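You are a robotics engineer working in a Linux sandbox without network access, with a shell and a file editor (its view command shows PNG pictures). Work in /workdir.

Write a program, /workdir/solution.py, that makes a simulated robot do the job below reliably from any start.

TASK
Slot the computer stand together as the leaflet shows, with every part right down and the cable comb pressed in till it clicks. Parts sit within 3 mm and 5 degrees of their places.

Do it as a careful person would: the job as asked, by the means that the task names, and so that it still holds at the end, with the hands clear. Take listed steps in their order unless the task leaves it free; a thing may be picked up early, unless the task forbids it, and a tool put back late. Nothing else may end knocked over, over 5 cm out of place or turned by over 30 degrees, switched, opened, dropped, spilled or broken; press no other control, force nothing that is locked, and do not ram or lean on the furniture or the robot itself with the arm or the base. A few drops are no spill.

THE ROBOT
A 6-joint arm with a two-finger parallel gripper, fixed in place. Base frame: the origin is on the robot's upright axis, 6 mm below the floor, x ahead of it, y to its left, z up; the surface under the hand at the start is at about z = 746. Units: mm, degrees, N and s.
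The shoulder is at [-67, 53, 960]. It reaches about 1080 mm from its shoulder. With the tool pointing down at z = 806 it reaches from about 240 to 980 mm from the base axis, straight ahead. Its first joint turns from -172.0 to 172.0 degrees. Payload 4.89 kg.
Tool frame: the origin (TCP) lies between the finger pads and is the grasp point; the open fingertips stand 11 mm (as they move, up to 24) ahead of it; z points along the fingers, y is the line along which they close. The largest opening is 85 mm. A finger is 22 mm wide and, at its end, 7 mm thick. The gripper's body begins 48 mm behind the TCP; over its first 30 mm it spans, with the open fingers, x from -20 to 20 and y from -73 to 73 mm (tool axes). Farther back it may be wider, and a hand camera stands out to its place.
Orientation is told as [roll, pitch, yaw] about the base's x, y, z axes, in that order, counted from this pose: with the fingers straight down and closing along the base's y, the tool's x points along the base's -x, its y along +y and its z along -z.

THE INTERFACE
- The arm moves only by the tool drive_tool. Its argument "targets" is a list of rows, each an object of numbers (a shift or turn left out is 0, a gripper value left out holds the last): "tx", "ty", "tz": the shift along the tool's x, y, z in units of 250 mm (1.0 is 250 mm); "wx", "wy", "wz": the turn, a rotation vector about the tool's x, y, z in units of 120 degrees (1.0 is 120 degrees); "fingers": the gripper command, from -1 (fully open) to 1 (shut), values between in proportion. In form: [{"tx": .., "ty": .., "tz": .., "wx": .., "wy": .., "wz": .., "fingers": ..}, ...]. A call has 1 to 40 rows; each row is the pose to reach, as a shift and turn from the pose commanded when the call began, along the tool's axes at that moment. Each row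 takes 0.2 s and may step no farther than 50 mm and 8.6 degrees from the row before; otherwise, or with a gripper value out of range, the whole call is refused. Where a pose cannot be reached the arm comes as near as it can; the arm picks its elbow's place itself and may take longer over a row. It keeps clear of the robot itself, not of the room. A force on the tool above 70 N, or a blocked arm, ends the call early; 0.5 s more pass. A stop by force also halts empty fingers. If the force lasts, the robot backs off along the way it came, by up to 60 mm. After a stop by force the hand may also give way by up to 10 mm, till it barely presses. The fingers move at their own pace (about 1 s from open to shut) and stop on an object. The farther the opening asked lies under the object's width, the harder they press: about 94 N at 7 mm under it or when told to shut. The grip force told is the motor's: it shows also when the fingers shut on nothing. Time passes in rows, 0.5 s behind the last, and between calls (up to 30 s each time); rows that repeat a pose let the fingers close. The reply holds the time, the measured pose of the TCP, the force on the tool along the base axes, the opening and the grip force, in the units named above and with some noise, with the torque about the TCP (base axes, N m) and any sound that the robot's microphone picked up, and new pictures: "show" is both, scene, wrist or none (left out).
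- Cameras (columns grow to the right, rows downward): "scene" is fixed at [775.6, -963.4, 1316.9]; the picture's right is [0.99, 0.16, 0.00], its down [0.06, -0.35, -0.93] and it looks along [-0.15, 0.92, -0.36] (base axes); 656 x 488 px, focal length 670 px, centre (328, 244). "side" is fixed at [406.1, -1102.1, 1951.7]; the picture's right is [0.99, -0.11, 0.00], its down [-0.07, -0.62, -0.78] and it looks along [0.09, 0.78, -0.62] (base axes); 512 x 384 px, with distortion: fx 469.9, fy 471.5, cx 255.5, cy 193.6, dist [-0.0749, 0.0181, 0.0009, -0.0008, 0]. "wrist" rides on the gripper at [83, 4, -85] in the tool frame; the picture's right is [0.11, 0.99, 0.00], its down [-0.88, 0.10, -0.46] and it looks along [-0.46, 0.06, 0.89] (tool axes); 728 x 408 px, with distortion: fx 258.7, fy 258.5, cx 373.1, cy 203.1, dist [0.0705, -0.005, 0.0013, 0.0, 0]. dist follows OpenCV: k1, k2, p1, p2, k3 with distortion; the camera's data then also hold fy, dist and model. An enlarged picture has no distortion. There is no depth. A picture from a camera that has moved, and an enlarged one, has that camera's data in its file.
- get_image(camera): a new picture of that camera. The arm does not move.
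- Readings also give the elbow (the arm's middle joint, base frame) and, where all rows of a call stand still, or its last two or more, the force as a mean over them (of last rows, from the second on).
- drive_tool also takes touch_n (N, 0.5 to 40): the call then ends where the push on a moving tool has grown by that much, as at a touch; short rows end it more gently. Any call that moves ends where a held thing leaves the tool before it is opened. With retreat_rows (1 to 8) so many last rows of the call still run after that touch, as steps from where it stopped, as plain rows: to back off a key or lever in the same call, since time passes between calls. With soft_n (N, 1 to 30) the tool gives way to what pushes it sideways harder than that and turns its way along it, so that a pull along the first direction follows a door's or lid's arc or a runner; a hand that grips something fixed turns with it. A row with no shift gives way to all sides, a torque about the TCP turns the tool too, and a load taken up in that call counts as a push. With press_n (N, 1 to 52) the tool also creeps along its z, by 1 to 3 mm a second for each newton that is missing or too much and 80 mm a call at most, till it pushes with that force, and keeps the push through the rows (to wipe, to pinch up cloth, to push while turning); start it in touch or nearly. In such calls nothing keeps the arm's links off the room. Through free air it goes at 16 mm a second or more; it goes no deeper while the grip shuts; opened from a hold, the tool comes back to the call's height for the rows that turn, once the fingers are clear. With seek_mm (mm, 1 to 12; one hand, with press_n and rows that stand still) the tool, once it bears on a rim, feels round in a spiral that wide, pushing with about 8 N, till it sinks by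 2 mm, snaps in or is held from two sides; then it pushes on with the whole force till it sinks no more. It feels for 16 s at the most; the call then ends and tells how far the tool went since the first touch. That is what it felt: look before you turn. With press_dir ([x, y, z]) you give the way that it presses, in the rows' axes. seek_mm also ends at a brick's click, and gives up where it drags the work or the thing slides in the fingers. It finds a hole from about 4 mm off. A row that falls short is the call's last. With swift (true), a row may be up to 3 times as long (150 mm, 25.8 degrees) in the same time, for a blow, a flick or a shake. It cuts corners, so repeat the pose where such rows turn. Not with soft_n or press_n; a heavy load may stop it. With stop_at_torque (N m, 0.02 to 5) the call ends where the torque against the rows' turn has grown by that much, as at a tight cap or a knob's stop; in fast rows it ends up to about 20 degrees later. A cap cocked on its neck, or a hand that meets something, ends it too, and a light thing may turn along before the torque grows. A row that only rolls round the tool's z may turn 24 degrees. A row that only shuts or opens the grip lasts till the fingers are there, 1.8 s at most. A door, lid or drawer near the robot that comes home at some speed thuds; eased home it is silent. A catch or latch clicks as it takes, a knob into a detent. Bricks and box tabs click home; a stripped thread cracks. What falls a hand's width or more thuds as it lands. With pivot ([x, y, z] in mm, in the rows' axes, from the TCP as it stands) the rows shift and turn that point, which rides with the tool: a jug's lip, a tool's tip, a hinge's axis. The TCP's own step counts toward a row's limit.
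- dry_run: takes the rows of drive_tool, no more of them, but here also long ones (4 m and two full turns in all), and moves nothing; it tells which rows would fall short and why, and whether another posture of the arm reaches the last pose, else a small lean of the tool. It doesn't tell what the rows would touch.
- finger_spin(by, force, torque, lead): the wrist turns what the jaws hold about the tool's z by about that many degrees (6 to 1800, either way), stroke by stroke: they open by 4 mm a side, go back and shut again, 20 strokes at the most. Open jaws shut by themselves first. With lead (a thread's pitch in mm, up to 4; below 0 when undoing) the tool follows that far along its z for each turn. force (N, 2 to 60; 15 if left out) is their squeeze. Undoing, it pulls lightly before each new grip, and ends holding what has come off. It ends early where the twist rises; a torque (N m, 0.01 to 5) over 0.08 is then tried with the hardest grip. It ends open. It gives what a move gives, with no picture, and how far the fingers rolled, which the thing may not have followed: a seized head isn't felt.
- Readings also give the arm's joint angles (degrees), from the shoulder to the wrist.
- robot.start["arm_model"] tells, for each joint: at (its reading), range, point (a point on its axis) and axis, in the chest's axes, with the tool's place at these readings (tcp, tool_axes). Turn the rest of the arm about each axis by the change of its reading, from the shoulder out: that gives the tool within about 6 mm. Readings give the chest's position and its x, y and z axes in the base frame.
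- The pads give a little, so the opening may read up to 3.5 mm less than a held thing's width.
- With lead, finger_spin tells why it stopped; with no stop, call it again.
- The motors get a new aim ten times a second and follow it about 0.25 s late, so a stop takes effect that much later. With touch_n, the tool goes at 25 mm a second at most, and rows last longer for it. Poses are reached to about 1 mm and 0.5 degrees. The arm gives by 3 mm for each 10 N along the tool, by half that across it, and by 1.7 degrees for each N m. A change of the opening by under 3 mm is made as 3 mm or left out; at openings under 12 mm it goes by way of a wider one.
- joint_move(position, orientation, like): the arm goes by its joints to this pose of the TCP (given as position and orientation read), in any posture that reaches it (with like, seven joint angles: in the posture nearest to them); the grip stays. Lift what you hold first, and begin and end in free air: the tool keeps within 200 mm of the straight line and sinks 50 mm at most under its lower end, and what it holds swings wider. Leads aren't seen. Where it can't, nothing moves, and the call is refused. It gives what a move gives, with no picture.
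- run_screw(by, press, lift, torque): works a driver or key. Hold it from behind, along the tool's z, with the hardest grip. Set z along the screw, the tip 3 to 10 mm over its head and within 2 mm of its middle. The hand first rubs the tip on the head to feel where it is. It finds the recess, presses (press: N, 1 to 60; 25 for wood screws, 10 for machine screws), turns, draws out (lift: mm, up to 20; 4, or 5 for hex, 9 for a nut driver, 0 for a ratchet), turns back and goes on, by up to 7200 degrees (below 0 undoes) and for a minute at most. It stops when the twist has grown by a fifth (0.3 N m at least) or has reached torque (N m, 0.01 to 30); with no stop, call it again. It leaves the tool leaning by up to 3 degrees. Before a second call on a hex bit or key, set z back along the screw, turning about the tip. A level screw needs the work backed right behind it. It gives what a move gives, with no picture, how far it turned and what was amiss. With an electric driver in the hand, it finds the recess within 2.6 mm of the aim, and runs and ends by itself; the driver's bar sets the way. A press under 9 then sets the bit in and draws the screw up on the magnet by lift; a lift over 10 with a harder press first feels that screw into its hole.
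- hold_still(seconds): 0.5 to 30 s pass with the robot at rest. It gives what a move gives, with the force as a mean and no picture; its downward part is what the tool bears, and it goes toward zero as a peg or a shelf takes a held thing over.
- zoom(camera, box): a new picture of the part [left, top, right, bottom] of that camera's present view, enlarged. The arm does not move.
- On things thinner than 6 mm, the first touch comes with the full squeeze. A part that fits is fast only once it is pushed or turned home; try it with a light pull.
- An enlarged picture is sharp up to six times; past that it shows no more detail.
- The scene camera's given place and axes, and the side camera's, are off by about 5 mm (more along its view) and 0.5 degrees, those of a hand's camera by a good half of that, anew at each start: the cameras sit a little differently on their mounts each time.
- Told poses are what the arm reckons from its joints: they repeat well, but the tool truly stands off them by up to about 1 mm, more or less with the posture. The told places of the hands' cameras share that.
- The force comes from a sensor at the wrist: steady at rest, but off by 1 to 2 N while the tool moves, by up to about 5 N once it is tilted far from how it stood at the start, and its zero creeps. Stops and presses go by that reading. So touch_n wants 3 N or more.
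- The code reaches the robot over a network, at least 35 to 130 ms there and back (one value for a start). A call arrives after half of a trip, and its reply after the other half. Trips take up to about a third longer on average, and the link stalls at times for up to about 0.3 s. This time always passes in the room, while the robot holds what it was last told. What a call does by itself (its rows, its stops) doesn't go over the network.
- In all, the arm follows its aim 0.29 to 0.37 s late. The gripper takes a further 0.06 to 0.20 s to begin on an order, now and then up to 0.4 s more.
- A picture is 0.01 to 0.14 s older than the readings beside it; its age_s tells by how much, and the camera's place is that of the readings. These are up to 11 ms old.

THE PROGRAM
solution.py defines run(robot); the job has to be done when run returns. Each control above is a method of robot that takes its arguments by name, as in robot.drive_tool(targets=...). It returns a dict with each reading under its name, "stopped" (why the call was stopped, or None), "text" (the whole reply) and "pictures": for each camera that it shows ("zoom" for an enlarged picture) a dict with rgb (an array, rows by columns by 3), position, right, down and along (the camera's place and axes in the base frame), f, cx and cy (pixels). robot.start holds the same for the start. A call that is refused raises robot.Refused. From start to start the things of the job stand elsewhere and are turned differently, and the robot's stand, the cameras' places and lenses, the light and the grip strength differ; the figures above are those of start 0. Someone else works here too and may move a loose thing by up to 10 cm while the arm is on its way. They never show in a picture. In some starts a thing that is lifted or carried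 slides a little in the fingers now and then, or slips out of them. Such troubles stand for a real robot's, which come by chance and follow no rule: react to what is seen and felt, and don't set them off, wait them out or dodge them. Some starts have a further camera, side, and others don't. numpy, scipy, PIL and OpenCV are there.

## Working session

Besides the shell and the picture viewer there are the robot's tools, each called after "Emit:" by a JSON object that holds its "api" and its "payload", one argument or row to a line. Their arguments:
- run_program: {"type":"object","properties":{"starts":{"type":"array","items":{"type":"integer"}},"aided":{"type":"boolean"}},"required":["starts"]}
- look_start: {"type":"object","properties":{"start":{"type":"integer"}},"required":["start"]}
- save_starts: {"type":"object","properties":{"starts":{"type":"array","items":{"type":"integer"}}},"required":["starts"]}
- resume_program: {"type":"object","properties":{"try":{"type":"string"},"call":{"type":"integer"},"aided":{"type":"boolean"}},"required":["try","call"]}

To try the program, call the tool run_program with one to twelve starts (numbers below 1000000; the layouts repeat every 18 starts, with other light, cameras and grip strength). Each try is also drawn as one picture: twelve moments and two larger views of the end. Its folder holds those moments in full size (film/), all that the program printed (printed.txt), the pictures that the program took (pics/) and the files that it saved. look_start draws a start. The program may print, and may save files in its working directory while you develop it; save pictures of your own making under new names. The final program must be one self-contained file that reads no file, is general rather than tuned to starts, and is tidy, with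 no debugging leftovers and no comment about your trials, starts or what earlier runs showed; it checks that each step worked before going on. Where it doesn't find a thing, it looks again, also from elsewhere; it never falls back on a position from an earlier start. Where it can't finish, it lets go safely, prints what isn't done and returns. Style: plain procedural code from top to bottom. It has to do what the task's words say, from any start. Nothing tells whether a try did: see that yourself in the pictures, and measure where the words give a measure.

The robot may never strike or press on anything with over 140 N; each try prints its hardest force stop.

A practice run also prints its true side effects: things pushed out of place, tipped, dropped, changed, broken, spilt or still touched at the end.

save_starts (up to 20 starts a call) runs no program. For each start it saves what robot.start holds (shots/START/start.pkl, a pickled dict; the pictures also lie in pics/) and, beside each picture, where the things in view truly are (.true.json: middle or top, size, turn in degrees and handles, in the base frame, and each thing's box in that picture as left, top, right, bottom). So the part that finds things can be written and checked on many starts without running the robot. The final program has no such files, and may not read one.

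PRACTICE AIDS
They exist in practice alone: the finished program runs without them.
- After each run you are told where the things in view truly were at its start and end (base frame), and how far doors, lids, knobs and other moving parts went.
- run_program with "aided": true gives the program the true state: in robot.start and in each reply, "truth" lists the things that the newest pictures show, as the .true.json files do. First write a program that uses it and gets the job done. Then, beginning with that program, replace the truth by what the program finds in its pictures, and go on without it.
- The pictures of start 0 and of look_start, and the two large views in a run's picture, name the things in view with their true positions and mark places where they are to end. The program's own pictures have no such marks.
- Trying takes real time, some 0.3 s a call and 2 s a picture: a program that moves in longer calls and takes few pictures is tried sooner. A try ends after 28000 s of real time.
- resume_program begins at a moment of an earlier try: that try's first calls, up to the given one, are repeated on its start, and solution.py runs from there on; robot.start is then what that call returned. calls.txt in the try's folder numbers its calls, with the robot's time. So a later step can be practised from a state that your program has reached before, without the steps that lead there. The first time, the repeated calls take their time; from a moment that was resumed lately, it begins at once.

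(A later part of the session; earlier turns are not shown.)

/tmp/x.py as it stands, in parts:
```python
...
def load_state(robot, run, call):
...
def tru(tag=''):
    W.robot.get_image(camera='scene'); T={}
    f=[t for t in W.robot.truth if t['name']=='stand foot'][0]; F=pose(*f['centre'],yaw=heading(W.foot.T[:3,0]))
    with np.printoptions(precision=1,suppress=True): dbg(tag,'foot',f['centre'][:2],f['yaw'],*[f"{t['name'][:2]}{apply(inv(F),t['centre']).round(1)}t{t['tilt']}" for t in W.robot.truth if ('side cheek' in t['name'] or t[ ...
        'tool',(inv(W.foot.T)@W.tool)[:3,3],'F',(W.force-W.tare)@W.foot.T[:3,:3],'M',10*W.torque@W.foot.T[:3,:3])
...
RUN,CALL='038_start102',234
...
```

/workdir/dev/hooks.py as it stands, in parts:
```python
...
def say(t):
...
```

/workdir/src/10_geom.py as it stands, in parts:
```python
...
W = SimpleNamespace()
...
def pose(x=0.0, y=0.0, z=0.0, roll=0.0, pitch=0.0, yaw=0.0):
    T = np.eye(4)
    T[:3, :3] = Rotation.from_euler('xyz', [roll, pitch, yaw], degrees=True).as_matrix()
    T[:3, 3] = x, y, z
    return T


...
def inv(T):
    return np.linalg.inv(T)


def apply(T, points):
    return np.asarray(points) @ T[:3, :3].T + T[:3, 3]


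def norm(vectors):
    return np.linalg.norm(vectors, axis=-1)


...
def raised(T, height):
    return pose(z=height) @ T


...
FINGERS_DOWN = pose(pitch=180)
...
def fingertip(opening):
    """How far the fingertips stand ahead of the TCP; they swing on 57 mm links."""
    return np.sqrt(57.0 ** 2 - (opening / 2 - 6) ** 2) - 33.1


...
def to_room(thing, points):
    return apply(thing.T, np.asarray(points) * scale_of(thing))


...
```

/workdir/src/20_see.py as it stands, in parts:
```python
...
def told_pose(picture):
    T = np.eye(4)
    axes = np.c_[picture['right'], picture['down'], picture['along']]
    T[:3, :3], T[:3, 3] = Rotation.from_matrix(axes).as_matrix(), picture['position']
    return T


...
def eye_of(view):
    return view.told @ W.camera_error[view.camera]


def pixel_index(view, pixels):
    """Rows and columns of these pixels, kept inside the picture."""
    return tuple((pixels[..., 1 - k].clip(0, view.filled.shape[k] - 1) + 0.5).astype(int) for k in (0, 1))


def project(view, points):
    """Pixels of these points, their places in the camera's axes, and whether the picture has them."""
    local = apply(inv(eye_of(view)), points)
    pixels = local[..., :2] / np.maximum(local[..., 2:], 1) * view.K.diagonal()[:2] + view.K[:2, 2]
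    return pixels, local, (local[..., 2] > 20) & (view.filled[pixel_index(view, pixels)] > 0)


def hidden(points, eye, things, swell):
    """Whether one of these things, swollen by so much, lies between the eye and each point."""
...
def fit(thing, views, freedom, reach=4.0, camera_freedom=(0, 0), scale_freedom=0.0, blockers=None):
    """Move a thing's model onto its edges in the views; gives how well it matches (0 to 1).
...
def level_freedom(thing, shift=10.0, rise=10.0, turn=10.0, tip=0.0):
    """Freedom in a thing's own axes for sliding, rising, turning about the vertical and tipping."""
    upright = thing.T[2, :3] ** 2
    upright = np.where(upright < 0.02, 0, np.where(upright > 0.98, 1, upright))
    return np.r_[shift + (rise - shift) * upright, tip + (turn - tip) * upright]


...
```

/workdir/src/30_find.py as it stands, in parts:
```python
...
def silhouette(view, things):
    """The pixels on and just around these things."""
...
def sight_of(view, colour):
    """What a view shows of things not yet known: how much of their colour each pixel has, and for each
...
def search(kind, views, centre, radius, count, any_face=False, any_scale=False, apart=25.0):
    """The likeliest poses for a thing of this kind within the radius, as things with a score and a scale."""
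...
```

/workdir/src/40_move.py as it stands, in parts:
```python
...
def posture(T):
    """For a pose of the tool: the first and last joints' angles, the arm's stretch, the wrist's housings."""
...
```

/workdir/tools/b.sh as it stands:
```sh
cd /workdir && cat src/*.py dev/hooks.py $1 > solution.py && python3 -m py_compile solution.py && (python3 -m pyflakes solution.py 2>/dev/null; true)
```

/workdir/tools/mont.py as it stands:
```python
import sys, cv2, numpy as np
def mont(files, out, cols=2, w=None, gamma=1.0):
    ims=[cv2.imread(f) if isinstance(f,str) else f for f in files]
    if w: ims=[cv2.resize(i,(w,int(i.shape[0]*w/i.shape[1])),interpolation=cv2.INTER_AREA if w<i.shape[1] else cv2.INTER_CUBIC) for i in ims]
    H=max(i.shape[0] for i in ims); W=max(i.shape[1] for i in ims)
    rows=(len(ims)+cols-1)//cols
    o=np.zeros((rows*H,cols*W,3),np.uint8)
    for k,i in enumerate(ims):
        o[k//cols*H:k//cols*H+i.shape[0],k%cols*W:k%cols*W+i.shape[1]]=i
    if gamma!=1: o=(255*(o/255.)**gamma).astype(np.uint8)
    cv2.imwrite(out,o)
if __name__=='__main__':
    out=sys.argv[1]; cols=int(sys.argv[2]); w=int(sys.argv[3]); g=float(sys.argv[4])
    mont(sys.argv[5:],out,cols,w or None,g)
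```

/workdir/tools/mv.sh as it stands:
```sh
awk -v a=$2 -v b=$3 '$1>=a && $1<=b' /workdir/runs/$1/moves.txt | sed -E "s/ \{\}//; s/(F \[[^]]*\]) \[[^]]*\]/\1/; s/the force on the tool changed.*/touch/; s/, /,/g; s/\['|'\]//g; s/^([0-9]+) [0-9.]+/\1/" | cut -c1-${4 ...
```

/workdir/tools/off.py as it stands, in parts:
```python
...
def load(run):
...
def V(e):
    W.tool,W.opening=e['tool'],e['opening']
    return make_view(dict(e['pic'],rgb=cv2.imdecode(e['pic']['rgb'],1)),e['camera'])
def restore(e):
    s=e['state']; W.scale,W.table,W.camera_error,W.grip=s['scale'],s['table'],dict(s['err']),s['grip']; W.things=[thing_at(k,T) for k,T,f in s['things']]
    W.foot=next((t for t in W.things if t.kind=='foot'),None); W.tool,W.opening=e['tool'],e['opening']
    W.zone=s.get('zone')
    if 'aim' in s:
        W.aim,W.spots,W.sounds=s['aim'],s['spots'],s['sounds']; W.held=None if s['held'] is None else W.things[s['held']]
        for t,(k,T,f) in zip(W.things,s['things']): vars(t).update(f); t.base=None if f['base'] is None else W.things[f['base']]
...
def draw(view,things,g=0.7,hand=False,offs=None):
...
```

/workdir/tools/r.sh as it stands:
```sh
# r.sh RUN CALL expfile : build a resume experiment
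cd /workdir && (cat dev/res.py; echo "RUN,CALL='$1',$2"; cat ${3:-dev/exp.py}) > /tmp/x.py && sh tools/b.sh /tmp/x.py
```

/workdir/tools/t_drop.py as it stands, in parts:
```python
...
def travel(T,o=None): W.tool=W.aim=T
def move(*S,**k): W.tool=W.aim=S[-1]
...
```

```bash
cd /workdir && cat runs/042*/dbg.txt | tr -s ' ' | cut -c1-260
```

```text
4 shut foot [579.0, 300.0] 35.0 si[-97.7 0.1 55. ]t3 si[91. 0.9 55. ]t3 pl[-3.6 0.1 75. ]t0 sl[ -1.9 -67.1 52. ]t0 tool [ 42.5 -67.3 65.1] F [ 0.1 -0.1 0.1] M [ 0.5 -0.5 0.2]
6 test foot [579.0, 300.0] 35.0 si[-96.3 0.4 55. ]t3 si[91.8 0.3 55. ]t3 pl[-3.6 0.1 76. ]t0 sl[ -1.9 -67.1 53. ]t1 tool [ 43.5 -67.3 65.5] F [-11. -1.8 8.9] M [1.1 1.3 0.8]
9 roll+ foot [579.0, 300.0] 35.0 si[-96.8 -0.5 55. ]t3 si[91. 0.9 55. ]t3 pl[-3.6 0.1 75. ]t0 sl[ -1.9 -67.1 52. ]t2 tool [ 42.7 -68.5 65.2] F [-0.9 0.3 7.1] M [-1.1 1.7 0.4]
11 roll- foot [579.0, 300.0] 35.0 si[-96.3 0.4 55. ]t3 si[91.8 0.3 55. ]t3 pl[-3.6 0.1 76. ]t1 sl[ -1.9 -67.1 52. ]t2 tool [ 43.1 -66.6 65. ] F [-1.1 0.7 6.5] M [2.6 1.3 0.6]
14 test foot [579.0, 300.0] 35.0 si[-96.3 0.4 55. ]t2 si[91.8 0.3 55. ]t3 pl[-2.2 0.3 76. ]t1 sl[ -1.1 -67.7 53. ]t0 tool [ 43.7 -67.2 65.2] F [-11.1 0.4 8.5] M [-0. 1.9 0.7]
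17 y+ foot [579.0, 300.0] 35.0 si[-96.8 -0.5 55. ]t3 si[91. 0.9 55. ]t3 pl[-3.6 0.1 75. ]t0 sl[ -1.9 -67.1 52. ]t0 tool [ 42.8 -66.8 64.6] F [-0.5 -6.1 5.2] M [0.3 1.4 0.3]
19 y- foot [579.0, 300.0] 35.0 si[-96.8 -0.5 55. ]t3 si[91.8 0.3 56. ]t3 pl[-3.6 0.1 76. ]t0 sl[ -1.9 -67.1 52. ]t0 tool [ 42.9 -67.6 64.7] F [-1.3 6.8 6.2] M [ 1.2 -0.4 0.1]
22 test foot [579.0, 300.0] 35.0 si[-96.3 0.4 55. ]t2 si[91.8 0.3 55. ]t3 pl[-2.8 -0.5 76. ]t1 sl[ -1.1 -67.7 53. ]t0 tool [ 43.5 -67.3 64.9] F [-10.4 1. 8.5] M [0.2 1.5 0.5]
25 yaw+ foot [579.0, 300.0] 35.0 si[-96.8 -0.5 55. ]t3 si[91.8 0.3 55. ]t3 pl[-3.6 0.1 75. ]t0 sl[ -1.9 -67.1 52. ]t0 tool [ 43.1 -67. 64.8] F [0.2 2.8 5.9] M [ 1.2 -0.1 -5.1]
27 yaw- foot [579.0, 300.0] 35.0 si[-96.3 0.4 55. ]t3 si[91.8 0.3 55. ]t3 pl[-3.6 0.1 75. ]t0 sl[ -1.9 -67.1 52. ]t0 tool [ 43.1 -66.7 64.8] F [ 0.9 -2.9 5.4] M [-0.1 0.6 6.1]
30 test foot [579.0, 300.0] 35.0 si[-96.3 0.4 55. ]t2 si[91.8 0.3 55. ]t3 pl[-2.8 -0.5 76. ]t1 sl[ -1.1 -67.7 53. ]t0 tool [ 43.9 -67.1 65.1] F [-9.7 0.8 8.9] M [ 0.6 1. -0. ]
33 up2 foot [579.0, 300.0] 35.0 si[-96.8 -0.5 55. ]t3 si[91.8 0.3 55. ]t3 pl[-3.6 0.1 76. ]t1 sl[ -1.9 -67.1 52. ]t0 tool [ 43.3 -66.9 65.1] F [ 1.3 -0.2 -2.8] M [ 0.2 0.3 -0.5]
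35 up4 foot [579.0, 300.0] 35.0 si[-96.8 -0.5 55. ]t3 si[91.8 0.3 56. ]t3 pl[-3.6 0.1 77. ]t1 sl[ -1.9 -67.1 55. ]t0 tool [ 43. -67.1 67.1] F [ 0.3 1. -6.7] M [ 0.3 0.3 -0.8]
37 up6 foot [579.0, 300.0] 35.0 si[-96.3 0.4 56. ]t2 si[91.8 0.3 57. ]t3 pl[-3. 0.9 78. ]t1 sl[ -1.9 -67.1 56. ]t0 tool [ 43.2 -67.2 68.3] F [ 0.3 0.5 -8.9] M [-0.2 0.9 -0.8]
39 up8 foot [579.0, 299.0] 35.0 si[-95.7 1.2 56. ]t2 si[92.4 1.1 58. ]t3 pl[-2.5 1.7 79. ]t2 sl[ -1.3 -66.3 58. ]t0 tool [ 43.1 -67.1 70.2] F [ 0.1 0.4 -9.2] M [-0.6 0.2 -0.4]
41 side foot [579.0, 300.0] 35.0 si[-95.4 -0.2 56. ]t2 si[93.2 0.5 58. ]t2 pl[-1.6 1.1 80. ]t2 sl[ -0.5 -66.8 59. ]t1 tool [ 44.2 -67.1 71.2] F [-2.7 1.5 -6.8] M [0.1 3. 0.2]
43 down foot [579.0, 300.0] 35.0 si[-95.4 -0.2 56. ]t2 si[92.7 -0.3 55. ]t2 pl[-2. -1.1 77. ]t1 sl[ -1.1 -67.7 54. ]t0 tool [ 44. -68.1 66. ] F [-9.1 0.6 6.3] M [ 0.1 1.3 -0.3]
45 test foot [580.0, 300.0] 35.0 si[-96.3 0.4 56. ]t2 si[91.8 0.3 55. ]t2 pl[-2.2 0.3 77. ]t1 sl[ -1.1 -67.7 54. ]t1 tool [ 44.5 -68.1 66.1] F [-10.7 -0.9 7.5] M [0.1 2.1 0.2]
50 end foot [580.0, 300.0] 35.0 si[-96.8 -0.5 55. ]t3 si[91.3 -0.5 55. ]t3 pl[-3.6 0.1 76. ]t1 sl[ -1.9 -67.1 52. ]t0 tool [ 42.3 -67.5 124.9] F [-0.4 0.1 -0.9] M [ 0.4 -0.9 -0.3]
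50 real 72.29 robot 71.69 cpu 1.19 pics 19 clock 380.4
```

```bash
cd /workdir && cat > dev/exp.py <<'E'
def _run(robot):
    load_state(robot, RUN, CALL)
    rail=min([t for t in W.things if t.kind=='rail' and t.base],key=lambda t:t.seat[1,3])
    C=W.foot.T@pose(*rail.seat[:3,3])
    G=min([pose(0,0,fingertip(0),yaw=y)@FINGERS_DOWN for y in (0,180)],key=lambda G:abs(posture(C@G).last))
    def at(x=0,y=0,z=0): return C@pose(x,y,z)@G
    def go(tag,**k): X=at(**k); move(X,X,stride=2); tru(tag)
    travel(at(92,z=50),0); move(at(92),stride=4,touch_n=5); go('press',x=92,z=-20); move(at(92,z=40))
    travel(at(-97,z=50),0); move(at(-97),stride=4,touch_n=5); go('press',x=-97,z=-20)
    for dx in (2,4,6,8,10,12): go(f'drag{dx}',x=-97+dx,z=-20)
    move(W.tool); move(raised(W.aim,40)); tru('end')
E
sh tools/r.sh 038_start102 234
```

```text
(no output)
```

Emit:
{"api": "resume_program", "payload": {
  "try": "038_start102",
  "call": 234,
  "aided": true
}}

```text
start 102: the program ran to its end; ended at 369 s after 24 calls; force stops 1, the hardest at 73 N; side effects: none; picture: runs/043_start102/film.png
truly, at the start (base frame, mm): stand foot middle [579.0, 300.0, 754.0], turned 35.0 degrees; side cheek middle [333.0, 598.0, 808.0], turned -23.0 degrees; side cheek middle [378.0, 578.0, 808.0], turned -23.0 degrees; slotted rail middle [821.0, 62.0, 765.0], turned -151.0 degrees; plain rail middle [790.0, 100.0, 765.0], turned 26.0 degrees; slotted rail middle [741.0, 174.0, 765.0], turned 24.0 degrees; front stop middle [264.0, 413.0, 765.0], turned -115.0 degrees; front stop middle [479.0, 536.0, 771.0], turned 157.0 degrees; rest pad middle [373.0, 311.0, 756.0], turned 85.0 degrees; rest pad middle [424.0, 559.0, 762.0], turned 157.0 degrees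; cable comb middle [513.0, 645.0, 771.0], turned 85.0 degrees; rail board middle [781.0, 123.0, 749.0], turned -61.0 degrees
truly, at the end (base frame, mm): stand foot middle [579.0, 300.0, 754.0], turned 35.0 degrees; side cheek middle [503.0, 246.0, 809.0], turned 35.0 degrees; side cheek middle [656.0, 355.0, 809.0], turned 35.0 degrees; slotted rail middle [821.0, 62.0, 765.0], turned -151.0 degrees; plain rail middle [580.0, 301.0, 830.0], turned 35.0 degrees; slotted rail middle [619.0, 246.0, 806.0], turned 35.0 degrees; front stop middle [264.0, 413.0, 765.0], turned -115.0 degrees; front stop middle [479.0, 536.0, 771.0], turned 157.0 degrees; rest pad middle [373.0, 311.0, 756.0], turned 85.0 degrees; rest pad middle [424.0, 559.0, 762.0], turned 157.0 degrees; cable comb middle [599.0, 272.0, 765.0], turned 35.0 degrees; rail board middle [781.0, 123.0, 749.0], turned -61.0 degrees; cheek rack middle [410.0, 565.0, 753.0], turned -23.0 degrees; computer stand leaflet middle [812.0, 552.0, 878.0], turned -38.0 degrees
```

```bash
cd /workdir && cat runs/043*/dbg.txt | tr -s ' ' | cut -c1-260
```

```text
4 press foot [579.0, 300.0] 35.0 si[-96.3 0.4 55. ]t3 si[91.8 0.3 55. ]t3 pl[-3.6 0.1 76. ]t1 sl[ -1.1 -67.7 53. ]t1 tool [ 92.5 -67.4 79.4] F [-7. 3.3 42.9] M [1.1 4.5 0.4]
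9 press foot [579.0, 300.0] 35.0 si[-96.8 -0.5 55. ]t3 si[91. 0.9 56. ]t3 pl[-3.6 0.1 75. ]t0 sl[ -1.9 -67.1 52. ]t0 tool [-97. -67.3 79.3] F [-11.2 4.9 52.8] M [ 2.8 2.7 -0. ]
11 drag2 foot [579.0, 300.0] 35.0 si[-96.8 -0.5 55. ]t3 si[91. 0.9 56. ]t3 pl[-3.6 0.1 75. ]t0 sl[ -1.9 -67.1 52. ]t0 tool [-96.9 -67.3 79.3] F [-18. 4.6 54.4] M [2.2 2.9 0.1]
13 drag4 foot [579.0, 300.0] 35.0 si[-96.8 -0.5 55. ]t3 si[91. 0.9 56. ]t3 pl[-3.6 0.1 75. ]t0 sl[ -1.9 -67.1 52. ]t0 tool [-96.8 -67.3 79.3] F [-22.4 3.1 55.1] M [ 1.7 2.9 -0. ]
15 drag6 foot [579.0, 300.0] 35.0 si[-96.8 -0.5 55. ]t3 si[91. 0.9 56. ]t3 pl[-3.6 0.1 75. ]t0 sl[ -1.9 -67.1 52. ]t0 tool [-96.6 -67.4 79.3] F [-27.6 4.4 56.6] M [2.2 3.5 0.5]
17 drag8 foot [579.0, 300.0] 35.0 si[-96.8 -0.5 55. ]t3 si[91.8 0.3 55. ]t3 pl[-3.6 0.1 75. ]t0 sl[ -1.9 -67.1 52. ]t0 tool [-96.3 -67.6 79.2] F [-34.3 3.3 57.9] M [2.2 3.3 0.5]
19 drag10 foot [579.0, 300.0] 35.0 si[-94. 0. 55.]t0 si[94.6 0.8 55. ]t0 pl[ 0. 0. 75.]t1 sl[ 0.3 -67.4 51. ]t0 tool [-92.5 -67.5 79.4] F [-2.3 0.7 6.2] M [ 0.4 -0.3 0.3]
21 drag12 foot [579.0, 300.0] 35.0 si[-93.2 -0.5 55. ]t0 si[94.6 0.8 55. ]t0 pl[ 1.4 0.2 75. ]t1 sl[ 1.7 -67.2 51. ]t0 tool [-91.3 -67.8 79.1] F [-32.1 5.6 58.6] M [1.9 3.7 0.5]
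24 end foot [579.0, 300.0] 35.0 si[-93.2 -0.5 55. ]t0 si[94.6 0.8 55. ]t0 pl[ 1.4 0.2 76. ]t1 sl[ 1.7 -67.2 52. ]t0 tool [-90.3 -67.8 118.4] F [-0.8 -0.1 -1.1] M [ 0.6 -0.8 0.1]
24 real 46.89 robot 46.42 cpu 0.95 pics 9 clock 368.8
```

```bash
cd /workdir; awk '$1>=285 && $1<=346' runs/038_start101/dbg.txt | grep -v still_there | cut -c1-170; echo;  awk '$1>=112 && $1<=212' runs/038_start104/dbg.txt | cut -c1-170; echo; awk '$1>=405 && $1<=450' runs/038_start104/dbg.txt | cut -c1-170; sh tools/mv.sh 038_start104 133 142
```

```text
285     fit_foot -> True foot(750,286,745 l0 s0.00 m0.70 h0.20 e0.22)
285   offset_of rail(788,231,798 l0 s0.00 m0.94 h0.83 e0.90) -> [-0.5  0.1  1.3  0.   0.   0. ]
285 install front rail -> rail(788,231,798 l0 s0.00 m0.94 h0.83 e0.90) 5s
291     measure rail(929,13,757 l0 s0.00 m0.92 h0.87 e0.82) -> True
291   plan rail(929,13,757 l0 s0.00 m0.92 h0.87 e0.82) -> grasp at <44,-0,9.0> w20 o36 tw0 #1
307       fit_foot -> False foot(750,286,745 l0 s0.00 m0.00 h0.00 e0.03)
322         fit_foot -> True foot(748,285,746 l0 s0.00 m0.60 h0.70 e0.97)
322       find_foot_again 3s
328       fit_foot -> True foot(748,284,746 l0 s0.00 m0.87 h0.00 e0.91)
330       measure_grip rail(786,229,892 l0 s0.00 m0.87 h0.83 e0.90) [44.6  0.2  9.3]
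330       refit cheek(671,231,801 l0 s0.00 m0.29 h0.00 e0.23)
330       refit cheek(825,337,801 l1 s0.00 m0.31 h0.00 e0.27)
332     feel_down -> -0.7
335     push <822,254,864.3> 42 -> True height -7.2
346     fit_foot -> True foot(748,284,746 l0 s0.00 m0.89 h0.83 e0.83)
346     lose rail(788,230,844 l3 s0.00 m0.87 h0.83 e0.90)
346     !! offset_of Setback it did not stay in its seat

112     fit_foot -> True foot(470,475,750 l0 s0.00 m0.88 h0.81 e0.98)
112   offset_of comb(448,444,763 l0 s0.00 m0.89) -> [ 0.1  0.2  0.  -0.  -0.  -0.8]
112 install cable comb -> comb(448,444,763 l0 s0.00 m0.89) 6s
118     measure cheek(144,591,810 l0 s0.00 m0.81 h0.00 e0.67) -> True
118   plan cheek(144,591,810 l0 s0.00 m0.81 h0.00 e0.67) -> grasp at <9,0,73.2> w10 o18 tw0 #0
121     still_there cheek(143,591,810 l0 s0.00 m0.82 h0.00 e0.69) -> True
131       fit_foot -> True foot(470,475,750 l0 s0.00 m0.95 h0.80 e0.97)
133       measure_grip cheek(388,534,847 l0 s0.00 m0.82 h0.00 e0.69) [ 9.2  0.2 72.9]
135     feel_down -> 8.7
141       fit_foot -> False foot(470,475,750 l0 s0.00 m0.44 h0.12 e0.53)
156         fit_foot -> True foot(467,477,750 l0 s0.00 m0.85 h0.78 e0.96)
156       find_foot_again 3s
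162       fit_foot -> True foot(467,477,750 l0 s0.00 m0.94 h0.79 e0.95)
164       measure_grip cheek(385,537,847 l0 s0.00 m0.83 h0.00 e0.69) [ 9.1  0.  72.9]
166     feel_down -> 9.3
169     feel_down -> 9.9
172     feel_down -> 9.0
175     feel_down -> 8.9
178     feel_down -> 9.5
181     feel_down -> 9.5
184     feel_down -> 13.1
187     feel_down -> 12.7
190     feel_down -> 13.1
193     feel_down -> 9.8
201     push <391,546,831.9> 42 -> False height 1.0
212     fit_foot -> True foot(467,477,750 l0 s0.00 m0.83 h0.70 e0.77)
212   offset_of cheek(386,538,811 l0 s0.00 m0.83 h0.00 e0.69) -> [ 0.2 -0.2  0.7 -0.4  0.2  0.1]
212 install first cheek -> cheek(386,538,811 l0 s0.00 m0.83 h0.00 e0.69) 7s

405     set_down <621,166,891.2>
405   turn_up rail(628,177,879 l90 s0.00 m0.68 h0.00 e0.69) 3s
411     measure rail(629,176,888 l90 s0.00 m0.88 h0.93 e0.81) -> True
411   plan rail(629,176,888 l90 s0.00 m0.88 h0.93 e0.81) -> grasp at <-56,0,6.0> w21 o37 tw0 #0
415     still_there rail(629,176,888 l90 s0.00 m0.79 h0.00 e0.93) -> True
421     still_there rail(629,176,888 l90 s0.00 m0.85 h0.00 e0.94) -> True
427       fit_foot -> False foot(467,477,750 l0 s0.00 m0.00 h0.22 e0.50)
444         !! find_foot_again Setback the foot was lost
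448     measure_grip rail(655,155,794 l0 s0.00 m0.84 h0.00 e0.94) [-56.1   0.3   7.2]
134 feel_down 3 [393.4,542.6,847.9] [0.0,-0.1,53.8] F [1.0,0.1,-1.8] w 9.5 64.8 j7 -7.5 []
135 feel_down 7 {'touch_n': 8} [393.3,542.3,840.8] [0.0,-0.1,53.8] F [0.9,1.1,-3.5] w 9.5 64.8 j7 -7.5 ["stopped in row 6: touch
136 insert 1 [393.3,542.2,846.2] [-0.1,-0.2,53.8] F [1.1,-0.1,-7.3] w 9.5 64.2 j7 -7.5 []
137 measure_seat 3 [393.9,541.9,869.4] [-0.4,-0.3,53.9] F [2.8,-0.7,-8.0] w 9.5 64.3 j7 -7.5 []
142 find_foot_again 20 [451.6,523.6,973.6] [0.2,0.0,-64.6] F [0.3,0.7,-2.5] w 9.5 64.4 j7 106.1 []
```

```bash
cd /workdir && grep -a "likeliest pad\|take_stock" runs/038_start104/dbg.txt | cut -c1-330 | head -8; awk '$1>=568 && $1<=760' runs/038_start104/dbg.txt | grep "measure pad" | cut -c1-170; cat tools/sh2.py tools/off.py
```

```text
46   likeliest pad -> [pad(187,560,759 l0 s0.34 m0.00)] 7s
46 take_stock foot(470,474,750 l0 s0.00 m0.94 h0.83 e0.95) leaflet(660,671,873 l0 s0.46 m0.65 h0.00 e0.91) rack(174,569,750 l0 s0.79 m0.68 h0.00 e0.63) cheek(143,591,809 l0 s0.66 m0.68 h0.00 e0.64) cheek(100,622,810 l0 s0.60 m0.65 h0.00 e0.58) rail(755,179,763 l0 s0.73 m0.64 h0.05 e0.68) rail(654,262,762 l0 s0.68 m0.62 h0.60 e0.
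588       likeliest pad -> [pad(426,565,767 l62 s0.20 m0.00) pad(566,465,775 l90 s0.19 m0.00)] 10s
620       likeliest pad -> [pad(199,573,759 l0 s0.20 m0.00) pad(296,661,752 l0 s0.17 m0.00)] 10s
650       likeliest pad -> [pad(284,670,771 l50 s0.20 m0.00) pad(243,697,753 l0 s0.19 m0.00) pad(199,574,759 l0 s0.17 m0.00)] 9s
716       likeliest pad -> [pad(438,569,768 l90 s0.18 m0.00) pad(562,466,769 l180 s0.18 m0.00) pad(543,445,769 l90 s0.16 m0.00)] 11s
733       likeliest pad -> [pad(571,469,766 l90 s0.20 m0.00) pad(435,564,762 l50 s0.16 m0.00)] 10s
744       likeliest pad -> [pad(288,671,758 l62 s0.25 m0.00) pad(345,620,762 l180 s0.23 m0.00)] 5s
594       measure pad(426,565,767 l62 s0.20 m0.00) -> False
599       measure pad(566,465,775 l90 s0.19 m0.00) -> False
625       measure pad(199,573,759 l0 s0.20 m0.00) -> False
629       measure pad(296,661,752 l0 s0.17 m0.00) -> False
655       measure pad(284,670,771 l50 s0.20 m0.00) -> False
659       measure pad(243,697,753 l0 s0.19 m0.00) -> False
663       measure pad(199,574,759 l0 s0.17 m0.00) -> False
667     measure pad(187,560,759 l0 s0.38 m0.90) -> True
719       measure pad(433,575,754 l50 s0.00 m0.67) -> True
719     measure pad(433,575,754 l50 s0.00 m0.67) -> False
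736       measure pad(571,469,766 l90 s0.20 m0.00) -> False
736       measure pad(435,564,762 l50 s0.16 m0.00) -> False
748       measure pad(288,671,758 l62 s0.25 m0.00) -> False
752       measure pad(345,620,762 l180 s0.23 m0.00) -> False
exec(open('/workdir/tools/off.py').read())
# usage: sh2.py run:n[r] ... : pictures from several runs, 2 per row
ims=[]; cur=None
for a in sys.argv[1:]:
    r,n=a.split(':')
    if r!=cur: L=load('/workdir/runs/'+r); cur=r
    raw=n.endswith('r'); n=int(n.rstrip('r'))
    i=min(range(len(L)),key=lambda i:abs(L[i]['n']-n)); j=next((j for j in range(i,len(L)) if L[j]['tag']!=L[i]['tag']),i)
    restore(L[j]); v=V(L[i]); print(r,L[i]['n'],L[i]['tag']); ims.append(cv2.resize(draw(v,[] if raw else W.things),(560,315)))
if len(ims)%2 and len(ims)>1: ims.append(0*ims[0])
cv2.imwrite('/workdir/v/a.png',np.vstack([np.hstack(ims[k:k+2]) for k in range(0,len(ims),2)]))
import sys,glob,pickle,types,time
sys.path.insert(0,'/workdir/tools')
from mont import mont
exec(''.join(open(f).read() for f in sorted(glob.glob('/workdir/src/*.py')))+open('/workdir/dev/hooks.py').read())
np.set_printoptions(precision=2,suppress=True,linewidth=200)
def dbg(*a): print(*[round(float(x),2) if isinstance(x,(float,np.floating)) else x for x in a])
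def load(run):
    f=open(run+'/log.pkl','rb'); D=pickle.load(f)
    if 'log' not in D:
        D=dict(start=D,log=[])
        try:
            while True: D['log'].append(pickle.load(f))
        except Exception: pass
    begin(types.SimpleNamespace(start=D['start']))
    for k in [k for k in SHAPES if k.startswith('hand')]: del SHAPES[k]
    return D['log']
def V(e):
    W.tool,W.opening=e['tool'],e['opening']
    return make_view(dict(e['pic'],rgb=cv2.imdecode(e['pic']['rgb'],1)),e['camera'])
def restore(e):
    s=e['state']; W.scale,W.table,W.camera_error,W.grip=s['scale'],s['table'],dict(s['err']),s['grip']; W.things=[thing_at(k,T) for k,T,f in s['things']]
    W.foot=next((t for t in W.things if t.kind=='foot'),None); W.tool,W.opening=e['tool'],e['opening']
    W.zone=s.get('zone')
    if 'aim' in s:
        W.aim,W.spots,W.sounds=s['aim'],s['spots'],s['sounds']; W.held=None if s['held'] is None else W.things[s['held']]
        for t,(k,T,f) in zip(W.things,s['things']): vars(t).update(f); t.base=None if f['base'] is None else W.things[f['base']]
def alltruth(L):
    seen={}
    for e in L:
        for t in e['truth'] or []:
            if not any(u['name']==t['name'] and norm(np.subtract(u['centre'],t['centre']))<10 for u in seen.values()): seen[len(seen)]=t
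    f=[t for t in seen.values() if t['name']=='stand foot'][0]
    W.scale=f['size'][0]/250; W.table=f['foot_top_z'][0]
    return true_things(seen.values())
def draw(view,things,g=0.7,hand=False,offs=None):
    im=(255*(view.rgb[...,::-1]/max(np.percentile(view.rgb,99),60)).clip(0,1)**g).astype(np.uint8).copy()
    for t in things:
        sh=edges_in_sight(t,eye_of(view)[:3,3],[o for o in things if o is not t]+[view.hand])
        px,_,ok=project(view,to_room(t,t.shape.points[sh]))
        for p in px[ok]: cv2.circle(im,tuple((p*16).astype(int)),14,(0,0,255),-1,cv2.LINE_AA,4)
    if hand:
        px,_,ok=project(view,to_room(view.hand,view.hand.shape.skin))
        for p in px[ok]: cv2.circle(im,tuple((p*16).astype(int)),14,(0,255,0),-1,cv2.LINE_AA,4)
    return im
```

```bash
cd /workdir && cat > /tmp/a.py <<'E'
exec(open('/workdir/tools/off.py').read())
L=load('/workdir/runs/038_start104'); ims=[]
for e in L:
    if e['n']>760: break
    restore(e); eye=told_pose(e['pic']); l=apply(inv(eye),np.array([273,683,753.]))
    if l[2]<50 or norm(l)>480: continue
    v=V(e); p,_,ok=project(v,np.array([273,683,753.]))
    if ok:
        r=int(60*v.K[0,0]/l[2]); im=cv2.getRectSubPix(draw(v,[]),(2*r,2*r),tuple(p)); im=cv2.resize(im,(180,180)); cv2.putText(im,str(e['n']),(2,14),0,0.5,(0,255,255)); ims.append(im)
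        print(e['n'],v.rgb[int(p[1]),int(p[0])],np.percentile(v.rgb[::4,::4],70).round(),round(v.grain,1))
ims=ims[:18]; ims+=[0*ims[0]]*(-len(ims)%6)
cv2.imwrite('v/b.png',np.vstack([np.hstack(ims[k:k+6]) for k in range(0,len(ims),6)]))
E
python3 /tmp/a.py | head -18; python3 tools/sh2.py 038_start101:284 038_start101:304 038_start101:305 038_start104:424 
```

```text
32 [35.67 30.94 26.05] 99.0 1.0
34 [33.11 27.54 23.49] 85.0 1.0
36 [36.39 31.08 27.76] 87.0 0.9
38 [37.04 30.94 27.78] 86.0 0.9
40 [31.88 26.59 23.24] 94.0 0.9
82 [22.09 17.66 15.99] 79.0 0.8
109 [32.51 27.45 25.59] 97.0 0.9
112 [28.52 23.91 22.17] 94.0 0.9
117 [36.78 31.12 29.46] 90.0 1.0
121 [69.69 61.69 56.57] 85.0 1.0
128 [29.42 25.03 22.06] 83.0 0.9
132 [39.95 33.69 32.7 ] 97.0 0.9
138 [29.49 24.76 22.19] 84.0 0.9
147 [28.86 24.75 20.78] 97.0 1.0
159 [28.12 23.37 20.28] 76.0 0.9
163 [42.05 35.45 33.59] 94.0 0.9
208 [39.03 33.31 28.87] 95.0 1.0
212 [34.56 29.7  26.08] 87.0 0.9
038_start101 284 install/offset_of
038_start101 304 install/insert/measure_seat
038_start101 305 install/insert/measure_seat
038_start104 425 install/insert/measure_seat
```

View /workdir/v/b.png

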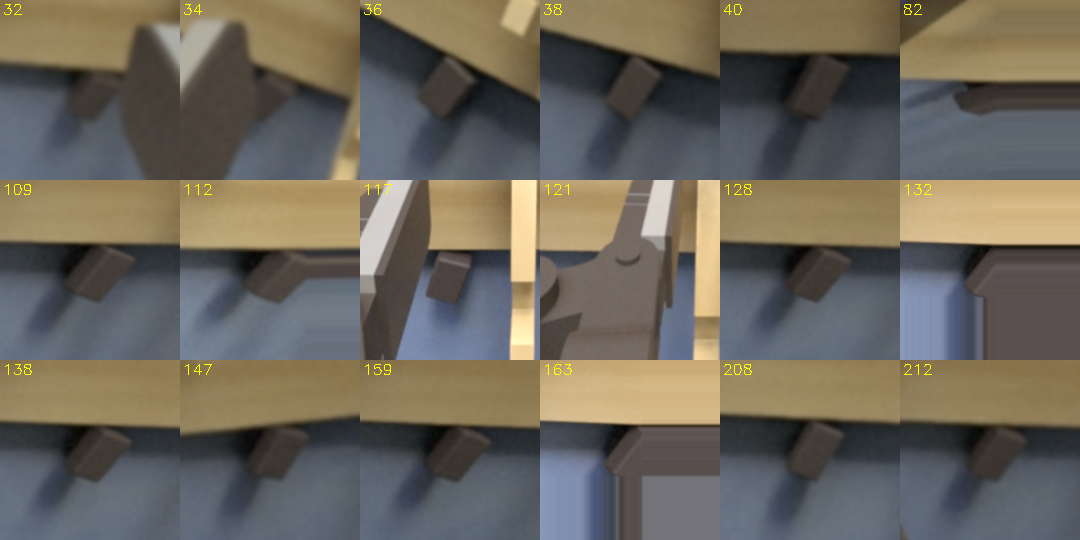

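View /workdir/v/a.png

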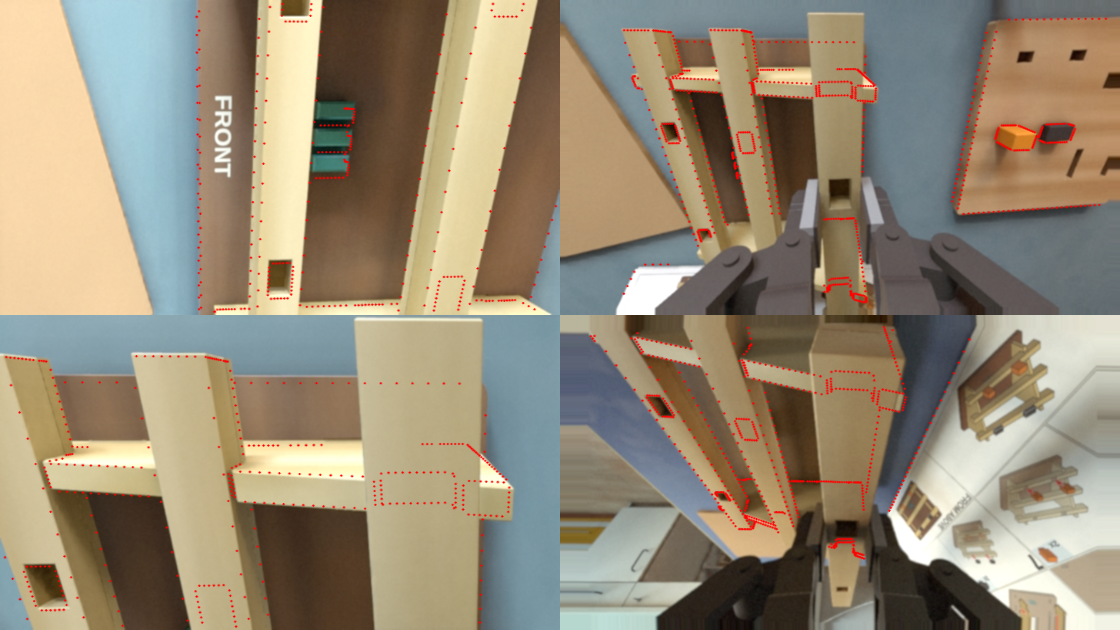

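```bash
cd /workdir; cat > /tmp/a.py <<'E'
exec(open('/workdir/tools/off.py').read())
L=load('/workdir/runs/038_start104'); P=np.array([273,683,753.])
S=[e for e in L if e['tag'].startswith('take_stock')]; restore(next(e for e in L if e['n']>50)); views=[V(e) for e in S]
print(say(search('pad',views,P,25,4)), say(search('pad',views,W.foot.T[:3,3],700,5)))
ims=[]
for v in views[5:8]+[V(e) for e in L if 651<=e['n']<=655 or 745<=e['n']<=748]:
    _,sh,d=sight_of(v,'black'); p,l,ok=project(v,P); r=int(45*v.K[0,0]/l[2]); c=lambda im: cv2.resize(cv2.getRectSubPix(im,(2*r,2*r),tuple(p)),(160,160))
    ims.append(np.vstack([c(draw(v,[])),c(np.dstack([np.uint8(sh.clip(0,1.5)*170)]*3)),c(np.dstack([np.uint8((d==0).any(0))*255]*3))]))
cv2.imwrite('v/b.png',np.hstack(ims))
for a,b,c in ((651,655,(284,670,771)),(745,748,(288,671,758))):
    g=[e for e in L if a<=e['n']<=b]; restore(g[0]); vs=[V(e) for e in g]; G=search('pad',vs,np.array(c),25,8,True,apart=0)
    for x in G: fit(x,vs,level_freedom(x,rise=1),3)
    print([say(x) for x in G])
E
python3 /tmp/a.py; cat tools/t_find.py | head -30; ls tools
```

```text
[pad(276,677,753 l0 s0.17 m0.00) pad(247,694,753 l0 s0.14 m0.00)] [pad(285,663,759 l0 s0.20 m0.00) pad(244,697,753 l0 s0.18 m0.00)]
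['pad(281,662,749 l50 s0.22 m0.47)', 'pad(286,666,759 l0 s0.20 m0.34)', 'pad(290,670,769 l0 s0.20 m0.33)', 'pad(295,665,770 l0 s0.20 m0.33)', 'pad(286,666,753 l0 s0.20 m0.41)', 'pad(288,667,761 l0 s0.20 m0.36)', 'pad(293,672,772 l50 s0.19 m0.33)', 'pad(291,670,760 l50 s0.19 m0.37)']
['pad(285,664,753 l50 s0.21 m0.19)', 'pad(285,658,776 l50 s0.20 m0.26)', 'pad(284,669,753 l180 s0.20 m0.27)', 'pad(284,662,760 l50 s0.20 m0.18)', 'pad(287,668,760 l180 s0.19 m0.26)', 'pad(284,663,770 l180 s0.18 m0.27)', 'pad(278,661,760 l62 s0.18 m0.22)', 'pad(287,657,770 l50 s0.17 m0.33)']
exec(open('/workdir/tools/off.py').read())
def cmp(t,truth):
    c=[u for u in truth if u.kind==t.kind]
    if not c: return '?'
    u=min(c,key=lambda u:norm(middle_of(u)-middle_of(t)))
    d=middle_of(t)-middle_of(u); dy=wrap(heading(t.T[:,0])-heading(u.T[:,0]))
    if t.kind not in('cheek','leaflet'): dy=wrap(2*dy)/2
    bad='!!' if norm(d)>(25 if t.kind=='leaflet' else 7) or abs(dy)>12 else ''
    return f'{t.score:.2f}({norm(d):.0f},{dy:.0f}){bad}'
for run in sys.argv[1:]:
    L=load(run); E=[e for e in L if e['tag'] in('high','mid')]
    truth=alltruth(E); s,tab=W.scale,W.table
    high=[V(e) for e in E if e['tag']=='high']; mid=[V(e) for e in E if e['tag']=='mid']
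    W.scale,W.table=1.0,742.
    t0=time.time()
    c=np.mean([v.told[:3,3] for v in high],0)*1.3
    f=search('foot',high,c,450,2,any_scale=True)
    out=run[9:]+' foot '
    for t in f: W.scale=t.guess[4]; out+=cmp(t,truth)+f' s{t.guess[4]-s:+.2f} '
    out+=f'{time.time()-t0:.0f}s'
    W.scale,W.table=s,tab; W.camera_error=dict([e for e in L if e['tag']=='mid'][0]['state']['err'])
    W.things=[t for t in truth if t.kind=='foot']; c=W.things[0].T[:3,3]
    for k,n,vs in (('leaflet',1,high+[make_view(W.robot.start['pictures']['scene'],'scene')]),('rack',1,high+mid),('cheek',2,mid),('rail',3,mid),('stop',2,mid),('comb',1,mid),('pad',2,mid)):
        t0=time.time(); f=search(k,vs,c,650,n+1)
        out+=f' |{k} '+' '.join(cmp(t,truth) for t in f[:n])+(f' next {f[n].score:.2f}' if len(f)>n else '')+f' {time.time()-t0:.0f}s'
        W.things+=f[:n]
    print(out,flush=True)
b.sh
ed.py
final.sh
layouts.pkl
lm.py
mk_lay.py
mont.py
mv.sh
off.py
r.sh
rect.py
rep.sh
sh.py
sh2.py
shotsum.py
t_cal.py
t_close.py
t_col.py
t_drop.py
t_find.py
t_foot.py
t_meas.py
t_off.py
t_plan.py
t_show.py
t_stock.py
t_trouble.py
t_x.py
t_y.py
tl.py
```

View /workdir/v/b.png

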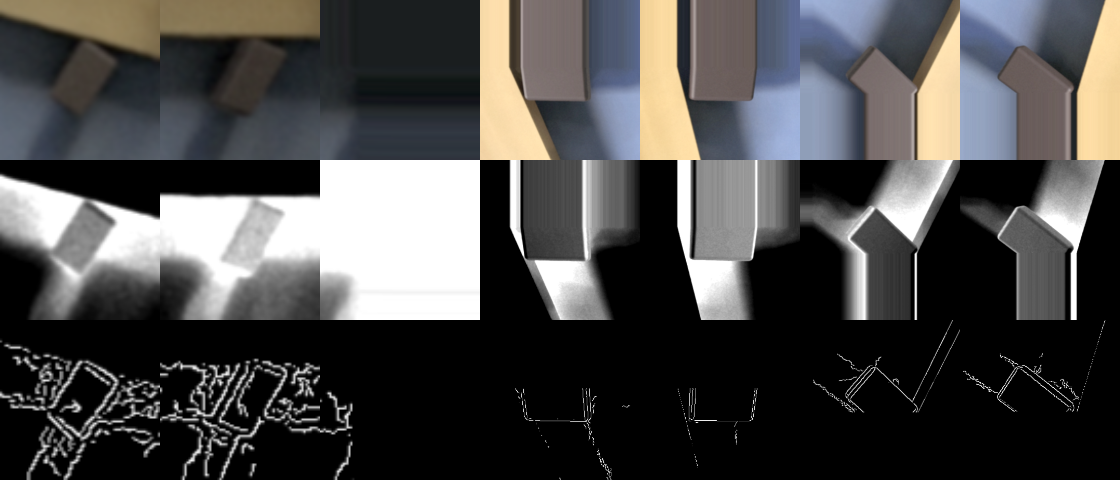

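```bash
cd /workdir && cat > tools/t_col2.py <<'E'
exec(open('/workdir/tools/off.py').read())
import os
R={}
for d in sorted(glob.glob('/workdir/runs/0[23]*')):
    if os.path.exists(d+'/log.pkl') and d.split('/')[-1][:3] in ('020','021','022','023','037','038'): R[d.split('start')[-1]]=d
print(' '.join(d[14:] for d in R.values()))
ch=lambda c: (lambda l: f'{l[0]-l[2]:+.2f} {l[1]-(l[0]+l[2])/2:+.2f} {c.max():3.0f}')(np.log(c+8))
for k,d in R.items():
    L=load(d); S=[e for e in L if e['tag'].startswith('take_stock')]; restore(next(e for e in L if e['n']>S[-1]['n'])); views=[V(e) for e in S]
    def col(P):
        c=[v.rgb[pixel_index(v,project(v,P)[0])] for v in views if project(v,P)[2] and not hidden(P[None],eye_of(v)[:3,3],[v.hand],12)[0]]
        return np.median(c,0)
    v=views[5]; m=cv2.erode(np.uint8(silhouette(v,[v.hand])&(v.filled>0)),np.ones((25,25)))>0
    print(k.rjust(4),'hand',ch(np.median(v.rgb[m],0)),'| pads',*[ch(col(to_room(t,(0,0,12))))+' ,' for t in W.things if t.kind=='pad'],'| foot',ch(col(to_room(W.foot,(0,30,0)))),'| table',ch(np.median([col(to_room(W.foot,p)) for p in ((150,0,-17),(-150,0,-17),(0,130,-17),(0,-130,-17),(140,120,-17))],0)),'lvl',round(np.percentile(v.rgb[::4,::4],70)))
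E
python3 tools/t_col2.py
```

```text
020_start0 021_start12 021_start14 037_start1 021_start11 021_start17 037_start2 037_start6 021_start9 023_start10 022_start13 037_start15 023_start3 037_start4 022_start5 023_start7 022_start8 037_start16 023_start20 038_start101 038_start102 038_start103 038_start104 038_start105 038_start106 038_start107 038_start108 038_start109
   0 hand +0.20 -0.01  38 | pads +0.26 -0.04  17 , +0.31 -0.07  21 , | foot +0.64 +0.00  68 | table -0.18 -0.10  82 lvl 63
  12 hand -0.01 -0.02  52 | pads -0.01 -0.04  29 , +0.06 -0.02  26 , | foot +0.51 -0.01  87 | table -0.57 +0.12 122 lvl 115
  14 hand +0.06 -0.01  47 | pads +0.23 -0.02  25 , +0.18 -0.00  25 , | foot +0.71 +0.01  77 | table -0.43 -0.07 104 lvl 99
   1 hand +0.16 -0.02  27 | pads +0.22 -0.03  25 , +0.16 -0.02  16 , | foot +0.67 +0.06  53 | table -0.35 +0.01  64 lvl 64
numpy/_core/fromnumeric.py:3860: RuntimeWarning: Mean of empty slice.
  return _methods._mean(a, axis=axis, dtype=dtype,
numpy/_core/_methods.py:144: RuntimeWarning: invalid value encountered in scalar divide
  ret = ret.dtype.type(ret / rcount)
Traceback (most recent call last):
  File "/workdir/tools/t_col2.py", line 14, in <module>
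    print(k.rjust(4),'hand',ch(np.median(v.rgb[m],0)),'| pads',*[ch(col(to_room(t,(0,0,12))))+' ,' for t in W.things if t.kind=='pad'],'| foot',ch(col(to_room(W.foot,(0,30,0)))),'| table',ch(np.median([col(to_room(W.foot,p)) for p in ((150,0,-17),(-150,0,-17),(0,130,-17),(0,-130,-17),(140,120,-17))],0)),'lvl',round(np.percentile(v.rgb[::4,::4],70)))
                                                                 ~~^^^^^^^^^^^^^^^^^^^^^^^^^^
  File "/workdir/tools/t_col2.py", line 7, in <lambda>
    ch=lambda c: (lambda l: f'{l[0]-l[2]:+.2f} {l[1]-(l[0]+l[2])/2:+.2f} {c.max():3.0f}')(np.log(c+8))
                 ~~~~~~~~~~~~~~~~~~~~~~~~~~~~~~~~~~~~~~~~~~~~~~~~~~~~~~~~~~~~~~~~~~~~~~~~^^^^^^^^^^^^^
  File "/workdir/tools/t_col2.py", line 7, in <lambda>
    ch=lambda c: (lambda l: f'{l[0]-l[2]:+.2f} {l[1]-(l[0]+l[2])/2:+.2f} {c.max():3.0f}')(np.log(c+8))
                               ~^^^
IndexError: invalid index to scalar variable.
```

```bash
cd /workdir && sed -i 's/return np.median(c,0)$/return np.median(c,0) if c else np.zeros(3)/; s/^print(.*//' tools/t_col2.py && python3 tools/t_col2.py 2>&1 | tail -24 | sed 's/0\././g'
```

```text
  11 hand -.01 -.07  34 | pads +.11 -.05  22 , +.00 +.00   0 , | foot +.65 +.04  63 | table -.47 -.08  85 lvl 63
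  17 hand +.19 -.05  43 | pads +.23 -.06  29 , +.22 -.06  29 , | foot +.79 +.04  73 | table -.33 -.05  87 lvl 82
   2 hand +.15 +.00  31 | pads +.27 -.00  21 , +.31 +.00  20 , | foot +.65 +.02  70 | table -.19 +.00  55 lvl 62
   6 hand +.13 -.07  43 | pads +.19 -.06  27 , +.19 -.07  29 , | foot +.69 -.07  79 | table -.44 -.07  97 lvl 83
   9 hand -.03 -.06  45 | pads +.05 -.11  29 , +.15 -.07  21 , | foot +.62 -.02  58 | table -.33 -.09  67 lvl 71
  10 hand +.11 -.02  51 | pads +.18 -.05  34 , +.15 -.04  39 , | foot +.50 -.01  81 | table -.33 +.06  71 lvl 111
  13 hand +.11 -.06  50 | pads +.11 -.03  25 , +.27 -.06  34 , | foot +.88 +.09  90 | table -.47 +.06 107 lvl 125
  15 hand -.02 -.09  53 | pads +.13 -.09  31 , +.00 -.10  34 , | foot +.54 -.05  86 | table -.48 +.05  98 lvl 100
   3 hand +.26 +.01  34 | pads +.32 -.03  31 , +.30 -.04  31 , | foot +.65 +.06  96 | table -.06 +.03  79 lvl 82
   4 hand +.25 -.00  39 | pads +.24 -.05  21 , +.12 -.04  19 , | foot +.70 -.02  50 | table -.28 -.07  61 lvl 71
   5 hand +.12 +.02  52 | pads +.24 +.02  41 , +.68 -.07  51 , | foot +.64 -.01 106 | table -.47 +.03 120 lvl 94
   7 hand +.07 +.01  45 | pads +.13 +.00  28 , +.05 +.01  33 , | foot +.47 -.01  77 | table -.52 -.04 119 lvl 112
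   8 hand +.23 -.05  46 | pads +.37 -.08  37 , +.20 -.08  30 , | foot +.80 -.05  82 | table -.23 +.03  72 lvl 96
  16 hand +.01 -.07  47 | pads +.12 -.06  24 , +.12 -.06  27 , | foot +.44 -.14  72 | table -.57 -.08 103 lvl 97
  20 hand -.05 -.05  43 | pads +.09 -.02  27 , +.07 -.01  24 , | foot +.49 +.00  80 | table -.20 -.04  65 lvl 86
 101 hand +.16 -.06  47 | pads +.26 -.07  32 , +.18 -.05  25 , | foot +.59 +.00  79 | table -.28 +.06  90 lvl 77
 102 hand +.01 -.02  36 | pads +.03 -.02  20 , +.14 -.01  19 , | foot +.58 +.02  59 | table -.39 +.02  87 lvl 81
 103 hand +.36 -.03  35 | pads +.21 -.04  23 , +.35 -.06  29 , | foot +.87 +.04  73 | table -.26 -.03  80 lvl 80
 104 hand +.20 +.00  52 | pads +.29 -.00  34 , | foot +.74 +.05  84 | table -.42 -.05  91 lvl 86
 105 hand -.01 -.06  45 | pads +.08 -.04  31 , -.01 -.04  30 , | foot +.46 -.05  68 | table -.44 +.05  75 lvl 79
 106 hand +.12 +.02  32 | pads +.14 -.01  26 , +.12 -.00  25 , | foot +.67 +.07  67 | table -.44 -.02  85 lvl 77
 107 hand +.31 -.04  40 | pads +.33 -.03  20 , +.25 -.04  23 , | foot +.75 -.03  56 | table -.34 +.05  60 lvl 63
 108 hand +.15 -.02  32 | pads +.19 +.00  25 , +.22 -.02  25 , | foot +.65 -.09  76 | table +.04 +.12  89 lvl 67
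 109 hand +.11 -.01  40 | pads +.18 -.03  28 , +.14 -.00  18 , | foot +.58 -.02  65 | table -.33 -.02  72 lvl 83
```

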